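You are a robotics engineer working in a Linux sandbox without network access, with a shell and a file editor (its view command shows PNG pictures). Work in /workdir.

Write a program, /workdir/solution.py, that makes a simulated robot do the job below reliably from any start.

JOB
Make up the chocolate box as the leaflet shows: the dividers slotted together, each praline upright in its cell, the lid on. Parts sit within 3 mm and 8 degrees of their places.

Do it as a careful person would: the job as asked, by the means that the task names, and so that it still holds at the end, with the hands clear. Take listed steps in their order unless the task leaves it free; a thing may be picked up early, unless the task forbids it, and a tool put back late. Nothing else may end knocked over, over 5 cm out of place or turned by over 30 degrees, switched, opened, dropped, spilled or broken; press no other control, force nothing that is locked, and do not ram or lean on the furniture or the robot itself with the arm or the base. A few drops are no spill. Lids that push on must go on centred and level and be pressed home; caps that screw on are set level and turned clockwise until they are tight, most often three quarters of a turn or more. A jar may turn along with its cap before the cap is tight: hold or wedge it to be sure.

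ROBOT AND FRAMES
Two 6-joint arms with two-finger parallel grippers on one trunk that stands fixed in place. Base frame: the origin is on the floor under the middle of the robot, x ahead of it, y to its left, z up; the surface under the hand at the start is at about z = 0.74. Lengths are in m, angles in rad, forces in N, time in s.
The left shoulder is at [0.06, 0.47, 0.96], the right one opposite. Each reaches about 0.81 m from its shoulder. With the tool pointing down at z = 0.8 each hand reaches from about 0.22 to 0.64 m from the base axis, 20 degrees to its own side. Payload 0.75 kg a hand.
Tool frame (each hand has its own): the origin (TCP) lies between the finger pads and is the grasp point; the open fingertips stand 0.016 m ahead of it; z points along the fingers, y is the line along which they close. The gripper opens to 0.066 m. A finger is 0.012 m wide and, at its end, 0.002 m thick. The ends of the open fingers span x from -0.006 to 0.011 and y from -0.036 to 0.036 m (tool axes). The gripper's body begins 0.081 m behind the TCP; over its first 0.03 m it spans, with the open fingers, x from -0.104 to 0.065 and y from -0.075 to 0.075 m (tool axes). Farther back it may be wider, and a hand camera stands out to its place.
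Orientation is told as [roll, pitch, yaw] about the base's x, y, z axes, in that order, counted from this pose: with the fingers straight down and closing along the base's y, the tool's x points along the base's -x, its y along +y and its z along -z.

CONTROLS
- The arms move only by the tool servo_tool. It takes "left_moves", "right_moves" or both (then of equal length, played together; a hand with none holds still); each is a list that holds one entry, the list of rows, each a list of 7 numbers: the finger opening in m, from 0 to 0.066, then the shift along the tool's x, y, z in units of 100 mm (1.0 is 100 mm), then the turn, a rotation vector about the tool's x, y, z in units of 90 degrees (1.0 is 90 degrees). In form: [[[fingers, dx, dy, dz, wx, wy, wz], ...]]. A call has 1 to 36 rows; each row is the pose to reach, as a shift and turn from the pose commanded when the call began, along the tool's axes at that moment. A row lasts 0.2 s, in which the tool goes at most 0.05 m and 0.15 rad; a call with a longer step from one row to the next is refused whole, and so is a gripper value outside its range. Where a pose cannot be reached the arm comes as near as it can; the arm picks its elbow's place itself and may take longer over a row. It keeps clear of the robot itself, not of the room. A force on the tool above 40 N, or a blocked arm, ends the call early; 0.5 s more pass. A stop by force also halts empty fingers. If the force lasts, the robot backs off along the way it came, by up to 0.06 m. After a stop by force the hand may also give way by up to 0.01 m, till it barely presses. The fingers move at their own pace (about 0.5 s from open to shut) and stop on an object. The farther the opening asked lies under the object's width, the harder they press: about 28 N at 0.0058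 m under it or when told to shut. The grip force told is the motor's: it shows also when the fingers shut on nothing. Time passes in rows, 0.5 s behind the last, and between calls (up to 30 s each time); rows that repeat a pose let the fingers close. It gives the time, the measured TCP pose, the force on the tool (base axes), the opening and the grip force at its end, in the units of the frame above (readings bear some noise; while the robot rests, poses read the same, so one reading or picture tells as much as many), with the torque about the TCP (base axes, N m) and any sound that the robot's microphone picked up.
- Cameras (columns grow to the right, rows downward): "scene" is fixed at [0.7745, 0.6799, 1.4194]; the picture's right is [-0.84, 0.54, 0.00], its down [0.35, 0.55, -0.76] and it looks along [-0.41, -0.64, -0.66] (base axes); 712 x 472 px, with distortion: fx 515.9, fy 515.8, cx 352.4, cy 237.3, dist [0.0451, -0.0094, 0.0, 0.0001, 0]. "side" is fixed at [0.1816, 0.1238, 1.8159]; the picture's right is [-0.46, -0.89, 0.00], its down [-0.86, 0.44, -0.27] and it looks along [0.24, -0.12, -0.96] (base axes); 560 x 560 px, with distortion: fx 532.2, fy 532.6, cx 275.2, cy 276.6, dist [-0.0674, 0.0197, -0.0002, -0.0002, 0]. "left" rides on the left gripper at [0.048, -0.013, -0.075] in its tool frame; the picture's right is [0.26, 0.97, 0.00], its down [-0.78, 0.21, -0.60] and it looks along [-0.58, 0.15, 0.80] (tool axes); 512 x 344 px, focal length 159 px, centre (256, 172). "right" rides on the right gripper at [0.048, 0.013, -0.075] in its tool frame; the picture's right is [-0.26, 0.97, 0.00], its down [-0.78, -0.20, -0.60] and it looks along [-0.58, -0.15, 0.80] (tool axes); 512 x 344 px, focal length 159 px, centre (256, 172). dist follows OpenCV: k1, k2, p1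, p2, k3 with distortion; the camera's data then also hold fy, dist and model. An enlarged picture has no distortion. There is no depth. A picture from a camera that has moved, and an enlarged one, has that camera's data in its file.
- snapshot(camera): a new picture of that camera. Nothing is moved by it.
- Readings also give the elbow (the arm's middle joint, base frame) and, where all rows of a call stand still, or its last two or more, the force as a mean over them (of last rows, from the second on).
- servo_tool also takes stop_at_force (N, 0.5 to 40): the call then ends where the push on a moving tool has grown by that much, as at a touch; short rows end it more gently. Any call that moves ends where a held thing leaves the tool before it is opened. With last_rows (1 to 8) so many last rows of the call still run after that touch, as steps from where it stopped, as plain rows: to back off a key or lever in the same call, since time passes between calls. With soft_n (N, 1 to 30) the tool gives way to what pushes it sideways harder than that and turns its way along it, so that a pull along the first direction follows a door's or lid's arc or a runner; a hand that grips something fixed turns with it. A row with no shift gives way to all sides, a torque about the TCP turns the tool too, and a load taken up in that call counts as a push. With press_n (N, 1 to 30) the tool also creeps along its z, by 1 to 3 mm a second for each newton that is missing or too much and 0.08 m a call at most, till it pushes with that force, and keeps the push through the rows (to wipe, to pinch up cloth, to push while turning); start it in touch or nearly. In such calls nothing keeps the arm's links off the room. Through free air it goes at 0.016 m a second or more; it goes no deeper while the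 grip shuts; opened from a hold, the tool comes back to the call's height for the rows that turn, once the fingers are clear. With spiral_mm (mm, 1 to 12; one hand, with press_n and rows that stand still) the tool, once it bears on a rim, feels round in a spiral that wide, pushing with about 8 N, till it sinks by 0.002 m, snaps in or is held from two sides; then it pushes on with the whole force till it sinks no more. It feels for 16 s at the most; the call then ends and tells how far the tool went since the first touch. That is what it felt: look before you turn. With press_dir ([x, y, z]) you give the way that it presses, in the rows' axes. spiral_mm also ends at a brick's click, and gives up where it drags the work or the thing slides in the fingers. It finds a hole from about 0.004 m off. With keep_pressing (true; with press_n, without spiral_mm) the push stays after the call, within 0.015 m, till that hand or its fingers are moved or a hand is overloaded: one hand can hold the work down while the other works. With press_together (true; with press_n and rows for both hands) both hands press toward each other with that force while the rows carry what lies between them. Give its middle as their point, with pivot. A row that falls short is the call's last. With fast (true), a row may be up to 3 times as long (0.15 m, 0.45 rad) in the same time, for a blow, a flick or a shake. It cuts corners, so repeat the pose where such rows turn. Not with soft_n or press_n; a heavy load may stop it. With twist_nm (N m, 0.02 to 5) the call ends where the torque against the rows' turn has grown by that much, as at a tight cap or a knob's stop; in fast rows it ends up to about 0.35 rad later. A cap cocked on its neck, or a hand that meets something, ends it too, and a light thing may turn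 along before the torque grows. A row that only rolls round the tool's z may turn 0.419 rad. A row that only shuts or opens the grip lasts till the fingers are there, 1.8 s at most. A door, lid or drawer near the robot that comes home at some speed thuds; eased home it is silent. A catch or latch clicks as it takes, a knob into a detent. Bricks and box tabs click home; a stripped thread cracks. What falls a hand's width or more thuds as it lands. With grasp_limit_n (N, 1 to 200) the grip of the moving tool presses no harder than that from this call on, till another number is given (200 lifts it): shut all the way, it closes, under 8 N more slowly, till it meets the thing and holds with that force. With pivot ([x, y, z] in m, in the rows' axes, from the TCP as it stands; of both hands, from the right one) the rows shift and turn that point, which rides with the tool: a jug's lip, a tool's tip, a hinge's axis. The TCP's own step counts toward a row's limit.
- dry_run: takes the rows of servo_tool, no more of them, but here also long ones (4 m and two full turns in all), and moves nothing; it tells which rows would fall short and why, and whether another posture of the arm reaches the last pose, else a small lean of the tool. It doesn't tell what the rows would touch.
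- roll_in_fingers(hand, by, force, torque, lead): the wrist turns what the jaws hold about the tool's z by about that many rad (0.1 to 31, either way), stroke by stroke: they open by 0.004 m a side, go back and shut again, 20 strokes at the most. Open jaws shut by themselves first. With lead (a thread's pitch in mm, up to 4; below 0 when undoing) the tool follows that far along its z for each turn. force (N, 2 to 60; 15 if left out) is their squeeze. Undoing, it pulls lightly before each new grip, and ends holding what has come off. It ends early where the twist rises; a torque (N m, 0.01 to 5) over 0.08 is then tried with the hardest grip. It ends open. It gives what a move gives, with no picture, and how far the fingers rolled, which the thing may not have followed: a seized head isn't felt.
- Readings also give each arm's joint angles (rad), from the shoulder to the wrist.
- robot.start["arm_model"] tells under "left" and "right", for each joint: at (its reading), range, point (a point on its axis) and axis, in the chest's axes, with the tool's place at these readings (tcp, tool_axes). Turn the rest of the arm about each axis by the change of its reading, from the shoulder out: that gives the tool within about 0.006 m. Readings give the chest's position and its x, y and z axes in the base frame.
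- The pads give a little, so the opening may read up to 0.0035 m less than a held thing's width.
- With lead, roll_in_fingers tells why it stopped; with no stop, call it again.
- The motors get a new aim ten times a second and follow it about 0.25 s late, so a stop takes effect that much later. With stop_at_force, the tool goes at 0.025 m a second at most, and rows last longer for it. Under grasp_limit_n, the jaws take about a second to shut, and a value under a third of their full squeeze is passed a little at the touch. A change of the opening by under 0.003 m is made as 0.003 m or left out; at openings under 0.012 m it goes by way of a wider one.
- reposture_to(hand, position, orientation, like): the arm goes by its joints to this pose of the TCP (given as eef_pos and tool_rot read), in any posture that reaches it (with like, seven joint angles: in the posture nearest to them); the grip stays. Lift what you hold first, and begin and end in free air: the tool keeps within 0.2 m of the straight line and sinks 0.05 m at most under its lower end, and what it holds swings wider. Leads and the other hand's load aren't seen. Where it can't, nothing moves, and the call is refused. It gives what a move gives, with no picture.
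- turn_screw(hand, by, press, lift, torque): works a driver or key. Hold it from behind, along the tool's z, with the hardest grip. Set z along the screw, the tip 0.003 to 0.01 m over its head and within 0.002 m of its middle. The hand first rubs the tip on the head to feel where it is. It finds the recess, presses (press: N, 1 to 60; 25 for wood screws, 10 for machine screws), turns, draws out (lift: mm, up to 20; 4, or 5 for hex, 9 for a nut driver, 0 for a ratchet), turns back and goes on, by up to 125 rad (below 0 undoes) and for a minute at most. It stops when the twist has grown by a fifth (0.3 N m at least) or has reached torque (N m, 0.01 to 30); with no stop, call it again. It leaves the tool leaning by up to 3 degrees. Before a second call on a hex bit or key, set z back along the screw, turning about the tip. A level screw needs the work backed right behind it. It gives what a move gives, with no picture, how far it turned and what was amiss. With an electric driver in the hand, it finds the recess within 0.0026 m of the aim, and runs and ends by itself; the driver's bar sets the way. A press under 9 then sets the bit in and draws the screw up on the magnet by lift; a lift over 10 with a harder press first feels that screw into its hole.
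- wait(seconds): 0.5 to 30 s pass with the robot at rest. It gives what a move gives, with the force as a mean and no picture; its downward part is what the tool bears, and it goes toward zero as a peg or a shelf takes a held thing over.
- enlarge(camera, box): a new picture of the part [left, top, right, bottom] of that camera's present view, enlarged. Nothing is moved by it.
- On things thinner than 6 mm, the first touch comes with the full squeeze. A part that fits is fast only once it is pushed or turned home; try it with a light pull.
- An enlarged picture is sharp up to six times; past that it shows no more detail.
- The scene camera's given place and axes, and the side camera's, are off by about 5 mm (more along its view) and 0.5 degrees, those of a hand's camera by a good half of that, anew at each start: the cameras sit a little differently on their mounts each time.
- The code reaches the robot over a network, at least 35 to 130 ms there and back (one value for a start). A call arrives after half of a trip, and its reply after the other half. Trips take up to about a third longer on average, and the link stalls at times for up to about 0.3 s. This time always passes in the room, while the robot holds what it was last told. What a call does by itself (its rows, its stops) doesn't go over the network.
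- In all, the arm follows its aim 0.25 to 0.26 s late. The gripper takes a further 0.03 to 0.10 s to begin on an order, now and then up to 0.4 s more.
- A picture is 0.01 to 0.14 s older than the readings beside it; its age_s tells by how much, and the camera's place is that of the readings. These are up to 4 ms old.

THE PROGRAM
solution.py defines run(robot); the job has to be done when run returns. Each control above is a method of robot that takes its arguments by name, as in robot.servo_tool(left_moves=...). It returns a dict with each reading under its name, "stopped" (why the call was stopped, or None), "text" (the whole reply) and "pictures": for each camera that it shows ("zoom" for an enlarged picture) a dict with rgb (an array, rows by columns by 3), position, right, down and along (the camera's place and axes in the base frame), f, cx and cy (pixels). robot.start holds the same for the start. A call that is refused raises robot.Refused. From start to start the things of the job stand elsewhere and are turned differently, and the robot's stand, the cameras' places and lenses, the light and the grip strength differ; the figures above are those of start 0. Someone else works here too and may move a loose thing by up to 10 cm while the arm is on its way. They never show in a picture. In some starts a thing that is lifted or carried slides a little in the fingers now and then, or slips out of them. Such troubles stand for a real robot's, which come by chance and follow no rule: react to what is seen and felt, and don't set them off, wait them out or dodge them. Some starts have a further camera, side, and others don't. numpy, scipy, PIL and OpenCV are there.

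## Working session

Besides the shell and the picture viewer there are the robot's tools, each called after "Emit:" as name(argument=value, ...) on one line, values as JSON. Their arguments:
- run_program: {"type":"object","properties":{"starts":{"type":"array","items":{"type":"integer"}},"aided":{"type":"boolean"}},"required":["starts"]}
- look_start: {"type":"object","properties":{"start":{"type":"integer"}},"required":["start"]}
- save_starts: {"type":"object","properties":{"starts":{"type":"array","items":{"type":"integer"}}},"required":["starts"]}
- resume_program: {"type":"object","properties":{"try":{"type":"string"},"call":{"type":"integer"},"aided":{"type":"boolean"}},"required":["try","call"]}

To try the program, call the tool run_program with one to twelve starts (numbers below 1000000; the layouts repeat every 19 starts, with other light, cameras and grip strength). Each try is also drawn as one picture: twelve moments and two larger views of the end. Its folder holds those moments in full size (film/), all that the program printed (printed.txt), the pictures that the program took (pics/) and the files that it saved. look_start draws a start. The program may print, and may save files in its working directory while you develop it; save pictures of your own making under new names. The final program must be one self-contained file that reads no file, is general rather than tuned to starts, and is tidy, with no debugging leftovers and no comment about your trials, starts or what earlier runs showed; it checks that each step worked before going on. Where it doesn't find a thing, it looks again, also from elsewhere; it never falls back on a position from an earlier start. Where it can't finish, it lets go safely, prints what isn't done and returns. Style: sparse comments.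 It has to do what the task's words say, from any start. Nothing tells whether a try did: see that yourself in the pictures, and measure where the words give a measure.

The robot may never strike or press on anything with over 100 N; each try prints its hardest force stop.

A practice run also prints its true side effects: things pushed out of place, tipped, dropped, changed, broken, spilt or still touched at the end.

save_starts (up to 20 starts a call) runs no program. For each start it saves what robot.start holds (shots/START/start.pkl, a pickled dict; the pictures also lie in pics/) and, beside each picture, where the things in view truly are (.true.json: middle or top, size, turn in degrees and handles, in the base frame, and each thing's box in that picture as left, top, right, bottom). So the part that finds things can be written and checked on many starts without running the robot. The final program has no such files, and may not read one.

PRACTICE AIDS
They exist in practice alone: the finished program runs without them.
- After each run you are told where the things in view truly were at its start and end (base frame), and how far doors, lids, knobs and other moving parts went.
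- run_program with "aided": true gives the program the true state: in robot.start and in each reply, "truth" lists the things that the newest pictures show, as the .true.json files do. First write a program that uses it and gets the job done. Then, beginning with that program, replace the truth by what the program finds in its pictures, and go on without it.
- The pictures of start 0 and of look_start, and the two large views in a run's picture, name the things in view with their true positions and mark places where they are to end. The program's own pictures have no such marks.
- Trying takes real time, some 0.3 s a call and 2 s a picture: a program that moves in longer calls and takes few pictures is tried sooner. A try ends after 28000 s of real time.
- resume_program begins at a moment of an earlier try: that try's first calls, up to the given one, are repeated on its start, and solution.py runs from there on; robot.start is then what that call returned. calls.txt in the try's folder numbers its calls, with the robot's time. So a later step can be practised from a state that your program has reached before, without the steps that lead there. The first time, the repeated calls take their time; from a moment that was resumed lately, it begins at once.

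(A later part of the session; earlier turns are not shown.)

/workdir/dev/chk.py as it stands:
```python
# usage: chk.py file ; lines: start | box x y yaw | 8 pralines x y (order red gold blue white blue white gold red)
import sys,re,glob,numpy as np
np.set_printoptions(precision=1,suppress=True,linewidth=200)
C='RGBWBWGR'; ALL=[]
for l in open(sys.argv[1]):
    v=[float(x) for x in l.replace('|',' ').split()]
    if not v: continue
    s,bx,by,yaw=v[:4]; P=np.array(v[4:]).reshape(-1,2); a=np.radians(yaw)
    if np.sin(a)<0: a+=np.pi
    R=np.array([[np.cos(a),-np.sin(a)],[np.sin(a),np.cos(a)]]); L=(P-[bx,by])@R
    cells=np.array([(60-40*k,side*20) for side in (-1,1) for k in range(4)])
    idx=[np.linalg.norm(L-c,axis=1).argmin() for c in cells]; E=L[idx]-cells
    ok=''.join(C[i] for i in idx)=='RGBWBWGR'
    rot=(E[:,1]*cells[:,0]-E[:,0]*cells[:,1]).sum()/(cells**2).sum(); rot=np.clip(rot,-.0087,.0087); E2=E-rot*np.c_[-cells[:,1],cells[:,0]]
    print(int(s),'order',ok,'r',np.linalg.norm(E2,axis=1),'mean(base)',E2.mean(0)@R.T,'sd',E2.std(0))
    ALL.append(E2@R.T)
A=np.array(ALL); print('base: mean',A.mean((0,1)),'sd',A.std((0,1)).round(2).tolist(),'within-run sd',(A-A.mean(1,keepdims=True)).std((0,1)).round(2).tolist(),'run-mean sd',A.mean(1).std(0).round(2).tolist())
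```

Emit:
run_program(starts=[197,216,217,218,219,220,221,222,223,224,225,226])

```text
start 197: the program ran to its end; ended at 978 s after 793 calls; force stops 0; side effects: none; picture: runs/050_start197/film.png
truly, at the start (base frame, m): chocolate box middle [0.497, 0.159, 0.755], turned -170.0 degrees; long divider middle [0.563, 0.4, 0.756], turned -89.0 degrees; short divider middle [0.492, 0.48, 0.756], turned -89.0 degrees; short divider middle [0.493, 0.36, 0.756], turned -89.0 degrees; short divider middle [0.428, 0.349, 0.756], turned -89.0 degrees; red praline middle [0.461, -0.217, 0.756], turned -42.0 degrees; gold praline middle [0.275, -0.088, 0.752], turned 93.0 degrees; blue praline middle [0.625, -0.021, 0.75], turned -8.0 degrees; white praline middle [0.558, -0.093, 0.756], turned 44.0 degrees; blue praline middle [0.404, -0.15, 0.757], turned -157.0 degrees; white praline middle [0.518, -0.24, 0.756], turned -8.0 degrees; gold praline middle [0.303, -0.133, 0.756], turned -149.0 degrees; red praline middle [0.486, -0.09, 0.756], turned -13.0 degrees; chocolate box lid middle [0.323, 0.502, 0.764], turned 88.0 degrees; chocolate box parts board middle [0.45, -0.163, 0.743], turned -87.0 degrees; chocolate box parts board middle [0.448, 0.419, 0.746], turned -89.0 degrees
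truly, at the end (base frame, m): chocolate box middle [0.362, 0.064, 0.755], turned 151.0 degrees; long divider middle [0.362, 0.064, 0.753], turned -29.0 degrees; short divider middle [0.362, 0.064, 0.754], turned 62.0 degrees; short divider middle [0.397, 0.044, 0.753], turned 61.0 degrees; short divider middle [0.327, 0.083, 0.753], turned 61.0 degrees; red praline middle [0.32, 0.111, 0.753], turned 4.0 degrees; gold praline middle [0.371, 0.037, 0.753], turned -134.0 degrees; blue praline middle [0.301, 0.074, 0.754], turned -121.0 degrees; white praline middle [0.335, 0.056, 0.753], turned 68.0 degrees; blue praline middle [0.39, 0.071, 0.754], turned -140.0 degrees; white praline middle [0.424, 0.052, 0.753], turned 18.0 degrees; gold praline middle [0.354, 0.091, 0.753], turned -163.0 degrees; red praline middle [0.406, 0.017, 0.753], turned -72.0 degrees; chocolate box lid middle [0.362, 0.064, 0.776], turned -29.0 degrees; chocolate box parts board middle [0.447, 0.42, 0.746], turned -90.0 degrees; chocolate box parts board middle [0.45, -0.163, 0.743], turned -87.0 degrees
The chocolate box is made up.

start 216: the program ran to its end; ended at 1078 s after 831 calls; force stops 0; side effects: none; picture: runs/050_start216/film.png
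truly, at the start (base frame, m): chocolate box middle [0.497, 0.159, 0.755], turned -170.0 degrees; long divider middle [0.563, 0.4, 0.756], turned -89.0 degrees; short divider middle [0.492, 0.48, 0.756], turned -89.0 degrees; short divider middle [0.493, 0.36, 0.756], turned -89.0 degrees; short divider middle [0.428, 0.349, 0.756], turned -89.0 degrees; red praline middle [0.461, -0.217, 0.756], turned -42.0 degrees; gold praline middle [0.275, -0.088, 0.752], turned 93.0 degrees; blue praline middle [0.625, -0.021, 0.75], turned -8.0 degrees; white praline middle [0.558, -0.093, 0.756], turned 44.0 degrees; blue praline middle [0.404, -0.15, 0.757], turned -157.0 degrees; white praline middle [0.518, -0.24, 0.756], turned -8.0 degrees; gold praline middle [0.303, -0.133, 0.756], turned -149.0 degrees; red praline middle [0.486, -0.09, 0.756], turned -13.0 degrees; chocolate box lid middle [0.323, 0.502, 0.764], turned 88.0 degrees; chocolate box parts board middle [0.45, -0.163, 0.743], turned -87.0 degrees; chocolate box parts board middle [0.448, 0.419, 0.746], turned -89.0 degrees
truly, at the end (base frame, m): chocolate box middle [0.366, 0.062, 0.755], turned 150.0 degrees; long divider middle [0.366, 0.062, 0.753], turned -30.0 degrees; short divider middle [0.366, 0.062, 0.753], turned -120.0 degrees; short divider middle [0.401, 0.042, 0.753], turned 59.0 degrees; short divider middle [0.332, 0.082, 0.753], turned 59.0 degrees; red praline middle [0.324, 0.11, 0.753], turned 2.0 degrees; gold praline middle [0.374, 0.035, 0.753], turned -136.0 degrees; blue praline middle [0.304, 0.075, 0.754], turned -119.0 degrees; white praline middle [0.339, 0.055, 0.753], turned 67.0 degrees; blue praline middle [0.394, 0.069, 0.754], turned -142.0 degrees; white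 praline middle [0.429, 0.05, 0.753], turned 7.0 degrees; gold praline middle [0.359, 0.089, 0.753], turned -165.0 degrees; red praline middle [0.407, 0.015, 0.753], turned -26.0 degrees; chocolate box lid middle [0.366, 0.063, 0.776], turned -30.0 degrees; chocolate box parts board middle [0.449, 0.419, 0.746], turned -89.0 degrees; chocolate box parts board middle [0.449, -0.164, 0.743], turned -87.0 degrees
The chocolate box is made up.

start 217: the program ran to its end; ended at 810 s after 681 calls; force stops 0; side effects: none; picture: runs/050_start217/film.png
truly, at the start (base frame, m): chocolate box middle [0.507, 0.097, 0.755], turned -91.0 degrees; long divider middle [0.558, 0.419, 0.756], turned -80.0 degrees; short divider middle [0.475, 0.486, 0.756], turned -80.0 degrees; short divider middle [0.495, 0.368, 0.756], turned -80.0 degrees; short divider middle [0.433, 0.347, 0.756], turned -80.0 degrees; red praline middle [0.596, -0.018, 0.754], turned 32.0 degrees; gold praline middle [0.523, -0.171, 0.756], turned 20.0 degrees; blue praline middle [0.292, -0.057, 0.757], turned 137.0 degrees; white praline middle [0.322, -0.097, 0.756], turned -87.0 degrees; blue praline middle [0.568, -0.212, 0.757], turned 167.0 degrees; white praline middle [0.325, -0.231, 0.756], turned 178.0 degrees; gold praline middle [0.366, -0.046, 0.756], turned -95.0 degrees; red praline middle [0.393, -0.205, 0.756], turned 65.0 degrees; chocolate box lid middle [0.364, 0.331, 0.765], turned 91.0 degrees; chocolate box parts board middle [0.453, -0.169, 0.743], turned -83.0 degrees; chocolate box parts board middle [0.441, 0.42, 0.746], turned -80.0 degrees
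truly, at the end (base frame, m): chocolate box middle [0.362, 0.06, 0.755], turned -29.0 degrees; long divider middle [0.362, 0.06, 0.753], turned -28.0 degrees; short divider middle [0.362, 0.061, 0.753], turned 62.0 degrees; short divider middle [0.397, 0.042, 0.754], turned 61.0 degrees; short divider middle [0.327, 0.079, 0.753], turned 61.0 degrees; red praline middle [0.406, 0.014, 0.753], turned 2.0 degrees; gold praline middle [0.37, 0.034, 0.753], turned 50.0 degrees; blue praline middle [0.389, 0.067, 0.754], turned 123.0 degrees; white praline middle [0.334, 0.052, 0.753], turned -86.0 degrees; blue praline middle [0.3, 0.071, 0.754], turned -146.0 degrees; white praline middle [0.425, 0.048, 0.753], turned -166.0 degrees; gold praline middle [0.354, 0.088, 0.753], turned -94.0 degrees; red praline middle [0.318, 0.106, 0.753], turned 94.0 degrees; chocolate box lid middle [0.362, 0.059, 0.776], turned -29.0 degrees; chocolate box parts board middle [0.436, 0.42, 0.746], turned -80.0 degrees; chocolate box parts board middle [0.453, -0.169, 0.743], turned -83.0 degrees
The chocolate box is made up.

start 218: the program ran to its end; ended at 699 s after 615 calls; force stops 0; side effects: none; picture: runs/050_start218/film.png
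truly, at the start (base frame, m): chocolate box middle [0.505, 0.096, 0.755], turned 133.0 degrees; long divider middle [0.573, 0.339, 0.756], turned -91.0 degrees; short divider middle [0.504, 0.42, 0.756], turned -91.0 degrees; short divider middle [0.502, 0.3, 0.756], turned -91.0 degrees; short divider middle [0.437, 0.291, 0.756], turned -91.0 degrees; red praline middle [0.464, -0.34, 0.756], turned 32.0 degrees; gold praline middle [0.513, -0.177, 0.756], turned -78.0 degrees; blue praline middle [0.577, -0.276, 0.757], turned -1.0 degrees; white praline middle [0.381, -0.178, 0.756], turned 135.0 degrees; blue praline middle [0.415, -0.28, 0.757], turned -95.0 degrees; white praline middle [0.293, -0.08, 0.756], turned -100.0 degrees; gold praline middle [0.48, -0.126, 0.756], turned 30.0 degrees; red praline middle [0.517, -0.251, 0.756], turned 105.0 degrees; chocolate box lid middle [0.338, 0.328, 0.765], turned -91.0 degrees; chocolate box parts board middle [0.439, -0.205, 0.743], turned -88.0 degrees
truly, at the end (base frame, m): chocolate box middle [0.313, 0.034, 0.755], turned 90.0 degrees; long divider middle [0.313, 0.035, 0.753], turned -91.0 degrees; short divider middle [0.314, 0.035, 0.753], turned -180.0 degrees; short divider middle [0.313, -0.005, 0.753], turned -179.0 degrees; short divider middle [0.314, 0.074, 0.753], turned -180.0 degrees; red praline middle [0.333, 0.095, 0.753], turned 77.0 degrees; gold praline middle [0.335, 0.054, 0.753], turned -61.0 degrees; blue praline middle [0.294, 0.094, 0.754], turned 90.0 degrees; white praline middle [0.335, -0.025, 0.753], turned 135.0 degrees; blue praline middle [0.334, 0.013, 0.754], turned -80.0 degrees; white praline middle [0.294, 0.053, 0.753], turned -145.0 degrees; gold praline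 middle [0.295, 0.013, 0.753], turned 31.0 degrees; red praline middle [0.294, -0.026, 0.753], turned 120.0 degrees; chocolate box lid middle [0.313, 0.034, 0.776], turned -90.0 degrees; chocolate box parts board middle [0.457, 0.361, 0.746], turned -91.0 degrees; chocolate box parts board middle [0.439, -0.205, 0.743], turned -88.0 degrees
The chocolate box is made up.

start 219: the program ran to its end; ended at 900 s after 695 calls; force stops 0; side effects: none; picture: runs/050_start219/film.png
truly, at the start (base frame, m): chocolate box middle [0.496, 0.033, 0.755], turned 158.0 degrees; long divider middle [0.563, 0.32, 0.756], turned -90.0 degrees; short divider middle [0.493, 0.4, 0.756], turned -90.0 degrees; short divider middle [0.493, 0.28, 0.756], turned -90.0 degrees; short divider middle [0.428, 0.27, 0.756], turned -90.0 degrees; red praline middle [0.357, -0.128, 0.756], turned -83.0 degrees; gold praline middle [0.494, -0.342, 0.756], turned 117.0 degrees; blue praline middle [0.259, -0.131, 0.75], turned 100.0 degrees; white praline middle [0.294, -0.336, 0.756], turned 144.0 degrees; blue praline middle [0.454, -0.073, 0.75], turned 12.0 degrees; white praline middle [0.441, -0.372, 0.756], turned 130.0 degrees; gold praline middle [0.407, -0.294, 0.756], turned 79.0 degrees; red praline middle [0.574, -0.185, 0.756], turned -117.0 degrees; chocolate box lid middle [0.359, 0.414, 0.765], turned 73.0 degrees; chocolate box parts board middle [0.439, -0.243, 0.743], turned -89.0 degrees; chocolate box parts board middle [0.448, 0.34, 0.746], turned -90.0 degrees
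truly, at the end (base frame, m): chocolate box middle [0.314, 0.028, 0.755], turned 90.0 degrees; long divider middle [0.314, 0.028, 0.754], turned -90.0 degrees; short divider middle [0.314, 0.028, 0.753], turned -180.0 degrees; short divider middle [0.314, 0.069, 0.753], turned -179.0 degrees; short divider middle [0.314, -0.012, 0.753], turned 180.0 degrees; red praline middle [0.334, 0.087, 0.753], turned -68.0 degrees; gold praline middle [0.296, 0.007, 0.753], turned 148.0 degrees; blue praline middle [0.294, 0.087, 0.754], turned -99.0 degrees; white praline middle [0.335, -0.032, 0.753], turned 159.0 degrees; blue praline middle [0.335, 0.007, 0.754], turned -44.0 degrees; white praline middle [0.295, 0.047, 0.753], turned 146.0 degrees; gold praline middle [0.335, 0.049, 0.753], turned 94.0 degrees; red praline middle [0.295, -0.032, 0.753], turned -101.0 degrees; chocolate box lid middle [0.314, 0.028, 0.776], turned -90.0 degrees; chocolate box parts board middle [0.444, 0.34, 0.746], turned -90.0 degrees; chocolate box parts board middle [0.439, -0.243, 0.743], turned -89.0 degrees
The chocolate box is made up.

start 220: the program ran to its end; ended at 778 s after 630 calls; force stops 0; side effects: none; picture: runs/050_start220/film.png
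truly, at the start (base frame, m): chocolate box middle [0.428, 0.139, 0.755], turned -126.0 degrees; long divider middle [0.517, 0.431, 0.756], turned -79.0 degrees; short divider middle [0.433, 0.496, 0.756], turned -79.0 degrees; short divider middle [0.455, 0.378, 0.756], turned -79.0 degrees; short divider middle [0.393, 0.356, 0.756], turned -79.0 degrees; red praline middle [0.558, 0.011, 0.754], turned -88.0 degrees; gold praline middle [0.312, -0.265, 0.756], turned -143.0 degrees; blue praline middle [0.399, -0.248, 0.757], turned 4.0 degrees; white praline middle [0.31, -0.035, 0.756], turned 141.0 degrees; blue praline middle [0.363, -0.205, 0.757], turned -176.0 degrees; white praline middle [0.473, -0.224, 0.756], turned -6.0 degrees; gold praline middle [0.472, -0.013, 0.756], turned 63.0 degrees; red praline middle [0.274, -0.144, 0.756], turned 13.0 degrees; chocolate box lid middle [0.303, 0.51, 0.765], turned 91.0 degrees; chocolate box parts board middle [0.407, -0.141, 0.743], turned -88.0 degrees; chocolate box parts board middle [0.4, 0.429, 0.746], turned -79.0 degrees
truly, at the end (base frame, m): chocolate box middle [0.312, 0.076, 0.755], turned 158.0 degrees; long divider middle [0.313, 0.077, 0.753], turned -21.0 degrees; short divider middle [0.313, 0.077, 0.753], turned 68.0 degrees; short divider middle [0.275, 0.091, 0.753], turned 68.0 degrees; short divider middle [0.35, 0.062, 0.753], turned 68.0 degrees; red praline middle [0.361, 0.037, 0.753], turned -66.0 degrees; gold praline middle [0.302, 0.104, 0.753], turned -118.0 degrees; blue praline middle [0.251, 0.08, 0.754], turned 87.0 degrees; white praline middle [0.286, 0.064, 0.753], turned 179.0 degrees; blue praline middle [0.338, 0.089, 0.754], turned -155.0 degrees; white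 praline middle [0.377, 0.073, 0.753], turned 17.0 degrees; gold praline middle [0.324, 0.051, 0.753], turned 85.0 degrees; red praline middle [0.266, 0.117, 0.753], turned 22.0 degrees; chocolate box lid middle [0.312, 0.077, 0.776], turned -22.0 degrees; chocolate box parts board middle [0.4, 0.429, 0.746], turned -79.0 degrees; chocolate box parts board middle [0.407, -0.141, 0.743], turned -88.0 degrees
The chocolate box is made up.

start 221: the program ran to its end; ended at 801 s after 634 calls; force stops 0; side effects: none; picture: runs/050_start221/film.png
truly, at the start (base frame, m): chocolate box middle [0.456, 0.142, 0.755], turned 141.0 degrees; long divider middle [0.567, 0.371, 0.756], turned -90.0 degrees; short divider middle [0.497, 0.452, 0.756], turned -90.0 degrees; short divider middle [0.496, 0.332, 0.756], turned -90.0 degrees; short divider middle [0.431, 0.322, 0.756], turned -90.0 degrees; red praline middle [0.39, -0.163, 0.756], turned 112.0 degrees; gold praline middle [0.607, -0.146, 0.752], turned 84.0 degrees; blue praline middle [0.508, -0.042, 0.757], turned 135.0 degrees; white praline middle [0.409, -0.325, 0.752], turned -66.0 degrees; blue praline middle [0.394, -0.087, 0.757], turned -176.0 degrees; white praline middle [0.548, -0.232, 0.756], turned 88.0 degrees; gold praline middle [0.481, -0.282, 0.756], turned 4.0 degrees; red praline middle [0.531, -0.087, 0.756], turned 53.0 degrees; chocolate box lid middle [0.354, 0.393, 0.765], turned -90.0 degrees; chocolate box parts board middle [0.436, -0.155, 0.743], turned -92.0 degrees; chocolate box parts board middle [0.452, 0.392, 0.746], turned -90.0 degrees
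truly, at the end (base frame, m): chocolate box middle [0.36, 0.074, 0.755], turned 150.0 degrees; long divider middle [0.36, 0.074, 0.753], turned -30.0 degrees; short divider middle [0.361, 0.074, 0.753], turned 58.0 degrees; short divider middle [0.395, 0.054, 0.753], turned 61.0 degrees; short divider middle [0.326, 0.094, 0.753], turned 60.0 degrees; red praline middle [0.318, 0.12, 0.753], turned 142.0 degrees; gold praline middle [0.367, 0.046, 0.753], turned -111.0 degrees; blue praline middle [0.298, 0.085, 0.754], turned 165.0 degrees; white praline middle [0.333, 0.066, 0.753], turned 76.0 degrees; blue praline middle [0.388, 0.082, 0.754], turned -161.0 degrees; white praline middle [0.423, 0.061, 0.753], turned 103.0 degrees; gold praline middle [0.353, 0.1, 0.753], turned 35.0 degrees; red praline middle [0.402, 0.026, 0.753], turned 53.0 degrees; chocolate box lid middle [0.36, 0.075, 0.776], turned -30.0 degrees; chocolate box parts board middle [0.452, 0.392, 0.746], turned -90.0 degrees; chocolate box parts board middle [0.436, -0.155, 0.743], turned -92.0 degrees
The chocolate box is made up.

start 222: the program ran to its end; ended at 759 s after 624 calls; force stops 0; side effects: none; picture: runs/050_start222/film.png
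truly, at the start (base frame, m): chocolate box middle [0.482, 0.147, 0.755], turned 25.0 degrees; long divider middle [0.575, 0.392, 0.756], turned -90.0 degrees; short divider middle [0.505, 0.472, 0.756], turned -90.0 degrees; short divider middle [0.505, 0.352, 0.756], turned -90.0 degrees; short divider middle [0.439, 0.342, 0.756], turned -90.0 degrees; red praline middle [0.604, -0.107, 0.754], turned -56.0 degrees; gold praline middle [0.555, -0.226, 0.756], turned 55.0 degrees; blue praline middle [0.299, -0.034, 0.757], turned 84.0 degrees; white praline middle [0.443, -0.068, 0.756], turned -75.0 degrees; blue praline middle [0.429, -0.226, 0.757], turned 112.0 degrees; white praline middle [0.506, -0.07, 0.756], turned 106.0 degrees; gold praline middle [0.338, -0.261, 0.756], turned -3.0 degrees; red praline middle [0.453, -0.284, 0.756], turned -46.0 degrees; chocolate box lid middle [0.383, 0.506, 0.765], turned 72.0 degrees; chocolate box parts board middle [0.446, -0.156, 0.743], turned -91.0 degrees; chocolate box parts board middle [0.46, 0.412, 0.746], turned -90.0 degrees
truly, at the end (base frame, m): chocolate box middle [0.367, 0.068, 0.755], turned -30.0 degrees; long divider middle [0.367, 0.068, 0.753], turned -30.0 degrees; short divider middle [0.367, 0.068, 0.753], turned -119.0 degrees; short divider middle [0.402, 0.048, 0.753], turned 60.0 degrees; short divider middle [0.333, 0.088, 0.754], turned 61.0 degrees; red praline middle [0.409, 0.02, 0.753], turned -52.0 degrees; gold praline middle [0.374, 0.041, 0.753], turned 79.0 degrees; blue praline middle [0.305, 0.08, 0.754], turned 100.0 degrees; white praline middle [0.429, 0.055, 0.753], turned -75.0 degrees; blue praline middle [0.394, 0.074, 0.754], turned 141.0 degrees; white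 praline middle [0.34, 0.061, 0.753], turned 121.0 degrees; gold praline middle [0.36, 0.095, 0.753], turned 43.0 degrees; red praline middle [0.325, 0.115, 0.753], turned 14.0 degrees; chocolate box lid middle [0.366, 0.068, 0.776], turned -30.0 degrees; chocolate box parts board middle [0.461, 0.412, 0.746], turned -90.0 degrees; chocolate box parts board middle [0.446, -0.156, 0.743], turned -91.0 degrees
The chocolate box is made up.

start 223: the program ran to its end; ended at 830 s after 714 calls; force stops 0; side effects: none; picture: runs/050_start223/film.png
truly, at the start (base frame, m): chocolate box middle [0.506, 0.0, 0.755], turned 168.0 degrees; long divider middle [0.562, 0.222, 0.756], turned -90.0 degrees; short divider middle [0.491, 0.301, 0.756], turned -90.0 degrees; short divider middle [0.492, 0.181, 0.756], turned -90.0 degrees; short divider middle [0.427, 0.171, 0.756], turned -90.0 degrees; red praline middle [0.3, -0.305, 0.754], turned 68.0 degrees; gold praline middle [0.547, -0.299, 0.756], turned 96.0 degrees; blue praline middle [0.496, -0.467, 0.757], turned -166.0 degrees; white praline middle [0.578, -0.218, 0.756], turned 145.0 degrees; blue praline middle [0.448, -0.289, 0.757], turned -24.0 degrees; white praline middle [0.461, -0.398, 0.756], turned 42.0 degrees; gold praline middle [0.301, -0.25, 0.753], turned -170.0 degrees; red praline middle [0.337, -0.193, 0.756], turned 91.0 degrees; chocolate box lid middle [0.411, 0.367, 0.765], turned 84.0 degrees; chocolate box parts board middle [0.459, -0.333, 0.743], turned -91.0 degrees; chocolate box parts board middle [0.447, 0.241, 0.746], turned -90.0 degrees
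truly, at the end (base frame, m): chocolate box middle [0.314, 0.003, 0.755], turned 92.0 degrees; long divider middle [0.314, 0.004, 0.753], turned -88.0 degrees; short divider middle [0.313, 0.043, 0.753], turned -178.0 degrees; short divider middle [0.314, 0.004, 0.753], turned -179.0 degrees; short divider middle [0.315, -0.037, 0.753], turned -178.0 degrees; red praline middle [0.296, -0.058, 0.753], turned 109.0 degrees; gold praline middle [0.333, 0.024, 0.753], turned 127.0 degrees; blue praline middle [0.293, 0.06, 0.754], turned -120.0 degrees; white praline middle [0.294, 0.023, 0.753], turned -108.0 degrees; blue praline middle [0.335, -0.016, 0.754], turned -7.0 degrees; white praline middle [0.335, -0.055, 0.753], turned 72.0 degrees; gold praline middle [0.295, -0.018, 0.753], turned -123.0 degrees; red praline middle [0.333, 0.064, 0.753], turned 93.0 degrees; chocolate box lid middle [0.314, 0.004, 0.776], turned -88.0 degrees; chocolate box parts board middle [0.459, -0.333, 0.743], turned -91.0 degrees; chocolate box parts board middle [0.445, 0.241, 0.746], turned -90.0 degrees
The chocolate box is made up.

start 224: the program ran to its end; ended at 744 s after 655 calls; force stops 0; side effects: none; picture: runs/050_start224/film.png
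truly, at the start (base frame, m): chocolate box middle [0.475, 0.146, 0.755], turned -54.0 degrees; long divider middle [0.563, 0.42, 0.756], turned -90.0 degrees; short divider middle [0.493, 0.5, 0.756], turned -90.0 degrees; short divider middle [0.493, 0.38, 0.756], turned -90.0 degrees; short divider middle [0.428, 0.37, 0.756], turned -90.0 degrees; red praline middle [0.454, -0.141, 0.756], turned -175.0 degrees; gold praline middle [0.516, -0.061, 0.756], turned -81.0 degrees; blue praline middle [0.473, -0.265, 0.757], turned 0.0 degrees; white praline middle [0.429, -0.269, 0.756], turned -166.0 degrees; blue praline middle [0.345, -0.084, 0.757], turned -169.0 degrees; white praline middle [0.567, -0.067, 0.756], turned -76.0 degrees; gold praline middle [0.314, 0.015, 0.752], turned 179.0 degrees; red praline middle [0.411, 0.004, 0.754], turned -44.0 degrees; chocolate box lid middle [0.35, 0.44, 0.765], turned -90.0 degrees; chocolate box parts board middle [0.448, 0.44, 0.746], turned -90.0 degrees; chocolate box parts board middle [0.429, -0.145, 0.743], turned -91.0 degrees
truly, at the end (base frame, m): chocolate box middle [0.351, 0.093, 0.755], turned -46.0 degrees; long divider middle [0.351, 0.094, 0.753], turned -46.0 degrees; short divider middle [0.379, 0.065, 0.753], turned -136.0 degrees; short divider middle [0.351, 0.093, 0.754], turned 44.0 degrees; short divider middle [0.322, 0.122, 0.753], turned 44.0 degrees; red praline middle [0.324, 0.15, 0.753], turned -159.0 degrees; gold praline middle [0.351, 0.122, 0.753], turned -51.0 degrees; blue praline middle [0.379, 0.094, 0.754], turned 15.0 degrees; white praline middle [0.408, 0.065, 0.753], turned -135.0 degrees; blue praline middle [0.294, 0.122, 0.754], turned -154.0 degrees; white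 praline middle [0.322, 0.093, 0.753], turned -47.0 degrees; gold praline middle [0.352, 0.066, 0.753], turned 136.0 degrees; red praline middle [0.379, 0.037, 0.753], turned -49.0 degrees; chocolate box lid middle [0.351, 0.093, 0.776], turned -46.0 degrees; chocolate box parts board middle [0.447, 0.44, 0.746], turned -90.0 degrees; chocolate box parts board middle [0.428, -0.146, 0.743], turned -91.0 degrees
The chocolate box is made up.

start 225: the program ran to its end; ended at 748 s after 626 calls; force stops 0; side effects: none; picture: runs/050_start225/film.png
truly, at the start (base frame, m): chocolate box middle [0.522, 0.086, 0.755], turned 147.0 degrees; long divider middle [0.551, 0.313, 0.756], turned -99.0 degrees; short divider middle [0.494, 0.403, 0.756], turned -99.0 degrees; short divider middle [0.475, 0.285, 0.756], turned -99.0 degrees; short divider middle [0.409, 0.285, 0.756], turned -99.0 degrees; red praline middle [0.496, -0.109, 0.756], turned -31.0 degrees; gold praline middle [0.403, -0.293, 0.756], turned 30.0 degrees; blue praline middle [0.426, -0.34, 0.757], turned -130.0 degrees; white praline middle [0.308, -0.102, 0.756], turned -29.0 degrees; blue praline middle [0.448, -0.207, 0.757], turned 30.0 degrees; white praline middle [0.52, -0.225, 0.756], turned -176.0 degrees; gold praline middle [0.528, -0.271, 0.756], turned 79.0 degrees; red praline middle [0.574, -0.297, 0.756], turned 78.0 degrees; chocolate box lid middle [0.382, 0.475, 0.765], turned -135.0 degrees; chocolate box parts board middle [0.455, -0.225, 0.743], turned -87.0 degrees; chocolate box parts board middle [0.44, 0.351, 0.746], turned -99.0 degrees
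truly, at the end (base frame, m): chocolate box middle [0.318, 0.029, 0.755], turned 88.0 degrees; long divider middle [0.318, 0.029, 0.753], turned -91.0 degrees; short divider middle [0.318, 0.029, 0.754], turned 0.0 degrees; short divider middle [0.317, -0.011, 0.753], turned 178.0 degrees; short divider middle [0.319, 0.069, 0.754], turned 179.0 degrees; red praline middle [0.296, -0.031, 0.753], turned -32.0 degrees; gold praline middle [0.339, 0.048, 0.753], turned 43.0 degrees; blue praline middle [0.338, 0.008, 0.754], turned -102.0 degrees; white praline middle [0.336, -0.032, 0.753], turned -45.0 degrees; blue praline middle [0.3, 0.09, 0.754], turned 109.0 degrees; white praline middle [0.299, 0.049, 0.753], turned -178.0 degrees; gold praline middle [0.297, 0.009, 0.753], turned 91.0 degrees; red praline middle [0.338, 0.087, 0.753], turned 122.0 degrees; chocolate box lid middle [0.317, 0.029, 0.776], turned -92.0 degrees; chocolate box parts board middle [0.437, 0.352, 0.746], turned -99.0 degrees; chocolate box parts board middle [0.455, -0.225, 0.743], turned -87.0 degrees
The chocolate box is made up.

start 226: the program ran to its end; ended at 1116 s after 873 calls; force stops 0; side effects: none; picture: runs/050_start226/film.png
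truly, at the start (base frame, m): chocolate box middle [0.468, 0.045, 0.755], turned -76.0 degrees; long divider middle [0.515, 0.274, 0.756], turned -90.0 degrees; short divider middle [0.444, 0.354, 0.756], turned -90.0 degrees; short divider middle [0.445, 0.234, 0.756], turned -90.0 degrees; short divider middle [0.381, 0.223, 0.756], turned -90.0 degrees; red praline middle [0.391, -0.405, 0.756], turned -91.0 degrees; gold praline middle [0.355, -0.149, 0.756], turned 134.0 degrees; blue praline middle [0.391, -0.323, 0.757], turned 24.0 degrees; white praline middle [0.269, -0.178, 0.756], turned -49.0 degrees; blue praline middle [0.501, -0.304, 0.757], turned -111.0 degrees; white praline middle [0.466, -0.378, 0.756], turned -84.0 degrees; gold praline middle [0.522, -0.177, 0.756], turned -111.0 degrees; red praline middle [0.454, -0.214, 0.756], turned -31.0 degrees; chocolate box lid middle [0.373, 0.399, 0.765], turned 83.0 degrees; chocolate box parts board middle [0.396, -0.278, 0.743], turned -93.0 degrees; chocolate box parts board middle [0.4, 0.293, 0.746], turned -90.0 degrees
truly, at the end (base frame, m): chocolate box middle [0.309, 0.003, 0.755], turned -68.0 degrees; long divider middle [0.309, 0.003, 0.753], turned -67.0 degrees; short divider middle [0.293, 0.04, 0.753], turned 21.0 degrees; short divider middle [0.324, -0.034, 0.753], turned 23.0 degrees; short divider middle [0.309, 0.003, 0.753], turned 22.0 degrees; red praline middle [0.305, 0.066, 0.753], turned -46.0 degrees; gold praline middle [0.32, 0.029, 0.753], turned 156.0 degrees; blue praline middle [0.334, -0.008, 0.754], turned 41.0 degrees; white praline middle [0.349, -0.045, 0.753], turned -41.0 degrees; blue praline middle [0.268, 0.05, 0.754], turned -60.0 degrees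; white praline middle [0.284, 0.014, 0.753], turned -33.0 degrees; gold praline middle [0.299, -0.024, 0.753], turned -118.0 degrees; red praline middle [0.314, -0.062, 0.753], turned -154.0 degrees; chocolate box lid middle [0.31, 0.004, 0.776], turned -68.0 degrees; chocolate box parts board middle [0.406, 0.293, 0.746], turned -90.0 degrees; chocolate box parts board middle [0.396, -0.278, 0.743], turned -93.0 degrees
The chocolate box is made up.
```

```bash
cd /workdir; cp solution.py final_v2.py; cat > dev/r050.txt <<'EOF'
197 362 64 151 | 320 111 371 37 301 74 335 56 390 71 424 52 354 91 406 17
216 366 62 150 | 324 110 374 35 304 75 339 55 394 69 429 50 359 89 407 15
217 362 60 -29 | 406 14 370 34 389 67 334 52 300 71 425 48 354 88 318 106
218 313 34 90 | 333 95 335 54 294 94 335 -25 334 13 294 53 295 13 294 -26
219 314 28 90 | 334 87 296 7 294 87 335 -32 335 7 295 47 335 49 295 -32
220 312 76 158 | 361 37 302 104 251 80 286 64 338 89 377 73 324 51 266 117
221 360 74 150 | 318 120 367 46 298 85 333 66 388 82 423 61 353 100 402 26
222 367 68 -30 | 409 20 374 41 305 80 429 55 394 74 340 61 360 95 325 115
223 314 3 92 | 296 -58 333 24 293 60 294 23 335 -16 335 -55 295 -18 333 64
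224 351 93 -46 | 324 150 351 122 379 94 408 65 294 122 322 93 352 66 379 37
225 318 29 88 | 296 -31 339 48 338 8 336 -32 300 90 299 49 297 9 338 87
226 309 3 -68 | 305 66 320 29 334 -8 349 -45 268 50 284 14 299 -24 314 -62
EOF
python3 dev/chk.py dev/r050.txt; ls runs/050_start216; cat runs/050_start216/printed.txt
```

```text
197 order True r [1.1 0.2 1.2 0.6 1.8 0.2 1.1 1.2] mean(base) [ 0.6 -0.4] sd [0.6 0.5]
216 order True r [0.6 0.4 0.7 1.3 0.2 0.4 0.8 1. ] mean(base) [0.3 0.3] sd [0.5 0.4]
217 order True r [0.8 0.9 1.  1.2 0.3 0.9 1.1 0.8] mean(base) [-0. -0.] sd [0.6 0.7]
218 order True r [1.  2.2 1.4 1.7 1.5 1.4 2.  0.5] mean(base) [ 1.2 -0.1] sd [0.7 0.6]
219 order True r [1.3 1.4 1.4 0.5 1.  1.4 2.  0.5] mean(base) [ 0.9 -0.5] sd [0.7 0.5]
220 order True r [2.5 2.4 1.7 1.9 2.2 0.7 1.2 1.7] mean(base) [1.1 0.9] sd [0.9 0.8]
221 order True r [1.  1.4 0.9 1.2 1.2 0.5 0.9 1.1] mean(base) [ 0.2 -0.7] sd [0.4 0.6]
222 order True r [0.4 0.4 1.3 0.2 0.8 0.4 0.4 0.6] mean(base) [ 0.  -0.4] sd [0.2 0.5]
223 order True r [0.9 0.6 0.6 1.6 2.5 0.8 0.6 0.5] mean(base) [ 0.3 -0. ] sd [1.1 0.5]
224 order True r [0.8 0.8 1.3 1.  0.7 0.8 1.8 0.8] mean(base) [0.1 0.6] sd [0.4 0.7]
225 order True r [2.2 0.6 0.7 0.6 0.6 0.7 0.7 0.7] mean(base) [-0.1 -0.5] sd [0.5 0.7]
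226 order True r [0.2 0.1 1.1 1.2 1.  1.1 1.3 2.1] mean(base) [ 0.1 -0.5] sd [0.8 0.7]
base: mean [ 0.4 -0.1] sd [0.75, 0.81] within-run sd [0.61, 0.66] run-mean sd [0.44, 0.47]
calls.txt
film
film.png
pics
printed.txt
solution.py
The chocolate box is made up.
```

View /workdir/runs/050_start226/film.png

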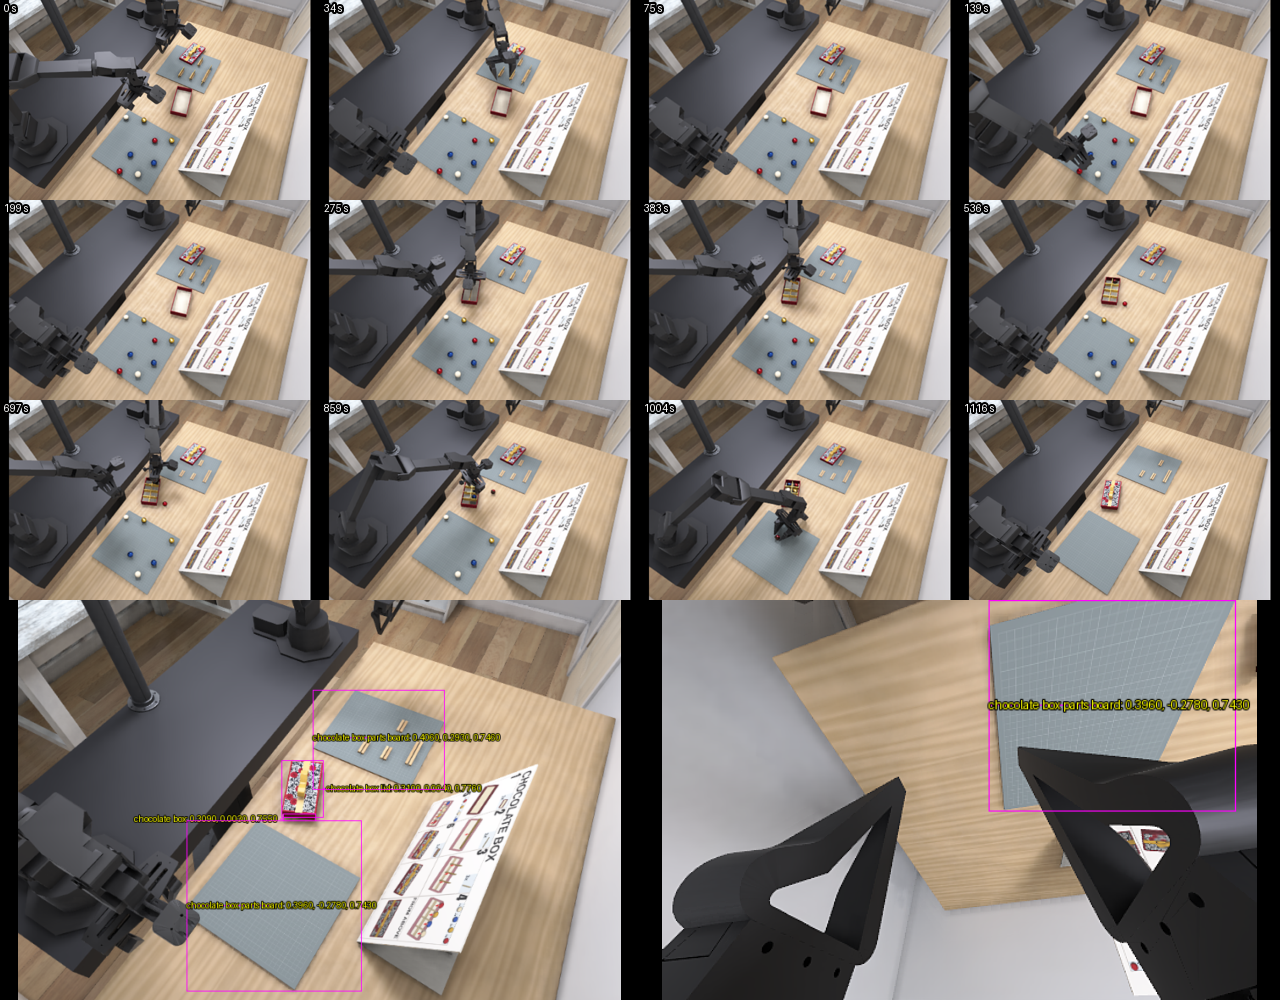

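```bash
cd /workdir; head -5 runs/050_start226/calls.txt | cut -c1-250; for d in runs/050_start*; do echo "$d $(grep -ci 'left the\|slip\|stopped\|thud' $d/calls.txt)"; done; grep -i 'left the\|slip\|stop\|thud' runs/050_start226/calls.txt | cut -c1-250 | head -20; ls runs/050_start226/pics | wc -l; ls runs/050_start226/pics | tail -5
```

```text
1 0.8 s reposture_to
2 1.6 s reposture_to
3 5.0 s servo_tool
4 7.6 s servo_tool
5 7.6 s snapshot
runs/050_start197 0
runs/050_start216 0
runs/050_start217 0
runs/050_start218 0
runs/050_start219 0
runs/050_start220 0
runs/050_start221 0
runs/050_start222 0
runs/050_start223 0
runs/050_start224 0
runs/050_start225 0
runs/050_start226 0
530
914_zoom.png
915_zoom.json
915_zoom.png
927_zoom.json
927_zoom.png
```

```bash
cd /workdir; ls start0/pics; ls v | head -30; ls shots | head -30; cat shots/0/pics/*scene.true.json 2>/dev/null | head -c 1500
```

```text
000_left.json
000_left.png
000_right.json
000_right.png
000_scene.json
000_scene.png
000_side.json
000_side.png
a.png
b.png
scene_a.png
scene_b.png
side_a.png
side_b.png
z1.png
z2.png
0
1
10
11
12
13
14
15
16
17
18
183
2
3
4
5
6
7
8
9
{"time_s": 0.0, "things": [{"name": "chocolate box", "centre": [0.457, 0.015, 0.755], "size": [0.163, 0.083, 0.03], "yaw": -112.0, "tilt": 0, "foot_top_z": [0.74, 0.77], "box": [281, 210, 336, 283]}, {"name": "long divider", "centre": [0.558, 0.288, 0.756], "size": [0.157, 0.002, 0.021], "yaw": -102.0, "tilt": 0, "foot_top_z": [0.746, 0.767], "box": [319, 328, 356, 422]}, {"name": "short divider", "centre": [0.506, 0.38, 0.756], "size": [0.077, 0.002, 0.021], "yaw": -102.0, "tilt": 0, "foot_top_z": [0.746, 0.767], "box": [390, 376, 415, 430]}, {"name": "short divider", "centre": [0.481, 0.263, 0.756], "size": [0.077, 0.002, 0.021], "yaw": -102.0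, "tilt": 0, "foot_top_z": [0.746, 0.767], "box": [360, 315, 381, 360]}, {"name": "short divider", "centre": [0.416, 0.267, 0.756], "size": [0.077, 0.002, 0.021], "yaw": -102.0, "tilt": 0, "foot_top_z": [0.746, 0.767], "box": [394, 301, 417, 344]}, {"name": "red praline", "centre": [0.374, -0.179, 0.756], "size": [0.026, 0.026, 0.021], "yaw": -118.0, "tilt": 0, "foot_top_z": [0.746, 0.767], "box": [291, 175, 303, 187]}, {"name": "gold praline", "centre": [0.29, -0.15, 0.753], "size": [0.026, 0.026, 0.02], "yaw": -178.0, "tilt": 25, "foot_top_z": [0.738, 0.769], "box": [331, 170, 343, 183]}, {"name": "blue praline", "centre": [0.31, -0.216, 0.757], "size": [0.026, 0.026, 0.023], "yaw": -153.0, "tilt": 0, "foot_top_z": [0.746, 0.769], "box": [308, 159, 320, 171]}, {"name": "white praline", "centre": [0.507, -0.338, 0.756], "size": [0.026
```

Emit:
look_start(start=3)

```text
t: 0.0
left_eef_pos: [0.2675, 0.11, 1.0647]
left_tool_rot: [0.012, 0.007, -0.004]
left_wrist_force: [-0.3, -1.0, 0.2]
left_ft_torque: [0.03, 0.05, 0.01]
left_finger_gap: 0.0659
left_grip_force: 0.0
left_joint angles: [1.049, 0.204, 0.0, 1.292, 0.0, 1.662, 1.044]
left_elbow: [0.1189, 0.3669, 1.242]
right_eef_pos: [0.372, -0.1883, 0.9844]
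right_tool_rot: [-0.01, 0.012, 0.003]
right_wrist_force: [-0.7, -1.0, 0.0]
right_ft_torque: [-0.01, 0.02, 0.0]
right_finger_gap: 0.0659
right_grip_force: 0.0
right_joint angles: [0.735, 0.237, 0.0, 1.513, 0.0, 1.407, 0.73]
right_elbow: [0.1549, -0.384, 1.2379]
chest position: [-0.0, 0.0001, 0.96]
chest axes: [[1.0, 0.0, 0.0], [0.0, 1.0, 0.0], [0.0, 0.0, 1.0]]
pictures: runs/051_start3/pics/000_scene.png, runs/051_start3/pics/000_right.png, runs/051_start3/pics/000_left.png, runs/051_start3/pics/000_side.png
```

View /workdir/runs/051_start3/pics/000_scene.png

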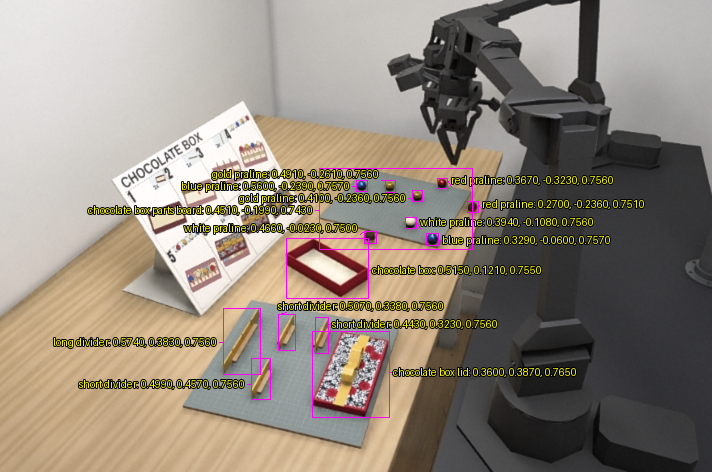

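```bash
cd /workdir; python3 - <<'EOF'
import cv2,glob,numpy as np
fs=sorted(glob.glob('runs/050_start226/film/*')); print(fs)
im=cv2.imread(fs[0]); print(im.shape)
EOF
grep -l leaflet -r dev/*.py | head; ls runs | awk -F_ '{print $1}' | uniq | tr '\n' ' '; df -h /workdir | tail -1
```

```text
['runs/050_start226/film/00_0s.png', 'runs/050_start226/film/01_34s.png', 'runs/050_start226/film/02_75s.png', 'runs/050_start226/film/03_139s.png', 'runs/050_start226/film/04_199s.png', 'runs/050_start226/film/05_275s.png', 'runs/050_start226/film/06_383s.png', 'runs/050_start226/film/07_536s.png', 'runs/050_start226/film/08_697s.png', 'runs/050_start226/film/09_859s.png', 'runs/050_start226/film/10_1004s.png', 'runs/050_start226/film/11_1116s.png']
(400, 640, 3)
dev/e1.py
dev/e61.py
dev/e_tidy2.py
dev/l3.py
dev/off.py
dev/v2.py
002 003 004 005 006 007 008 009 010 011 012 013 014 015 016 017 018 019 020 021 022 023 024 025 026 027 028 029 030 031 032 033 034 035 036 037 038 039 040 041 042 043 045 046 047 048 049 050 051 /dev/vda        252G   30G   52G  36% /
```

```bash
cd /workdir; ls -la v/z*.png; ls runs/002* runs/003* | head -40; for d in runs/002* runs/003*; do ls $d/pics | grep png | head -30 | tr '\n' ' '; echo; done | head -8 | cut -c1-400
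```

```text
-rw-r--r-- 1 agent agent 3127956 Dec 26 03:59 v/z1.png
-rw-r--r-- 1 agent agent 3290012 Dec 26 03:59 v/z2.png
runs/002_start3:
calls.txt
film
film.png
pics
printed.txt
solution.py

runs/003_start2:
calls.txt
film
film.png
log.pkl
pics
printed.txt
solution.py
000_left.png 000_right.png 000_scene.png 000_side.png 001_zoom.png 002_zoom.png 003_zoom.png 004_zoom.png 005_zoom.png 006_zoom.png 007_zoom.png 008_zoom.png 009_zoom.png 010_zoom.png 011_zoom.png 012_zoom.png 013_zoom.png 014_zoom.png 015_zoom.png 016_zoom.png 017_zoom.png 018_zoom.png 
000_left.png 000_right.png 000_scene.png 000_side.png 003_left.png 006_left.png 
```

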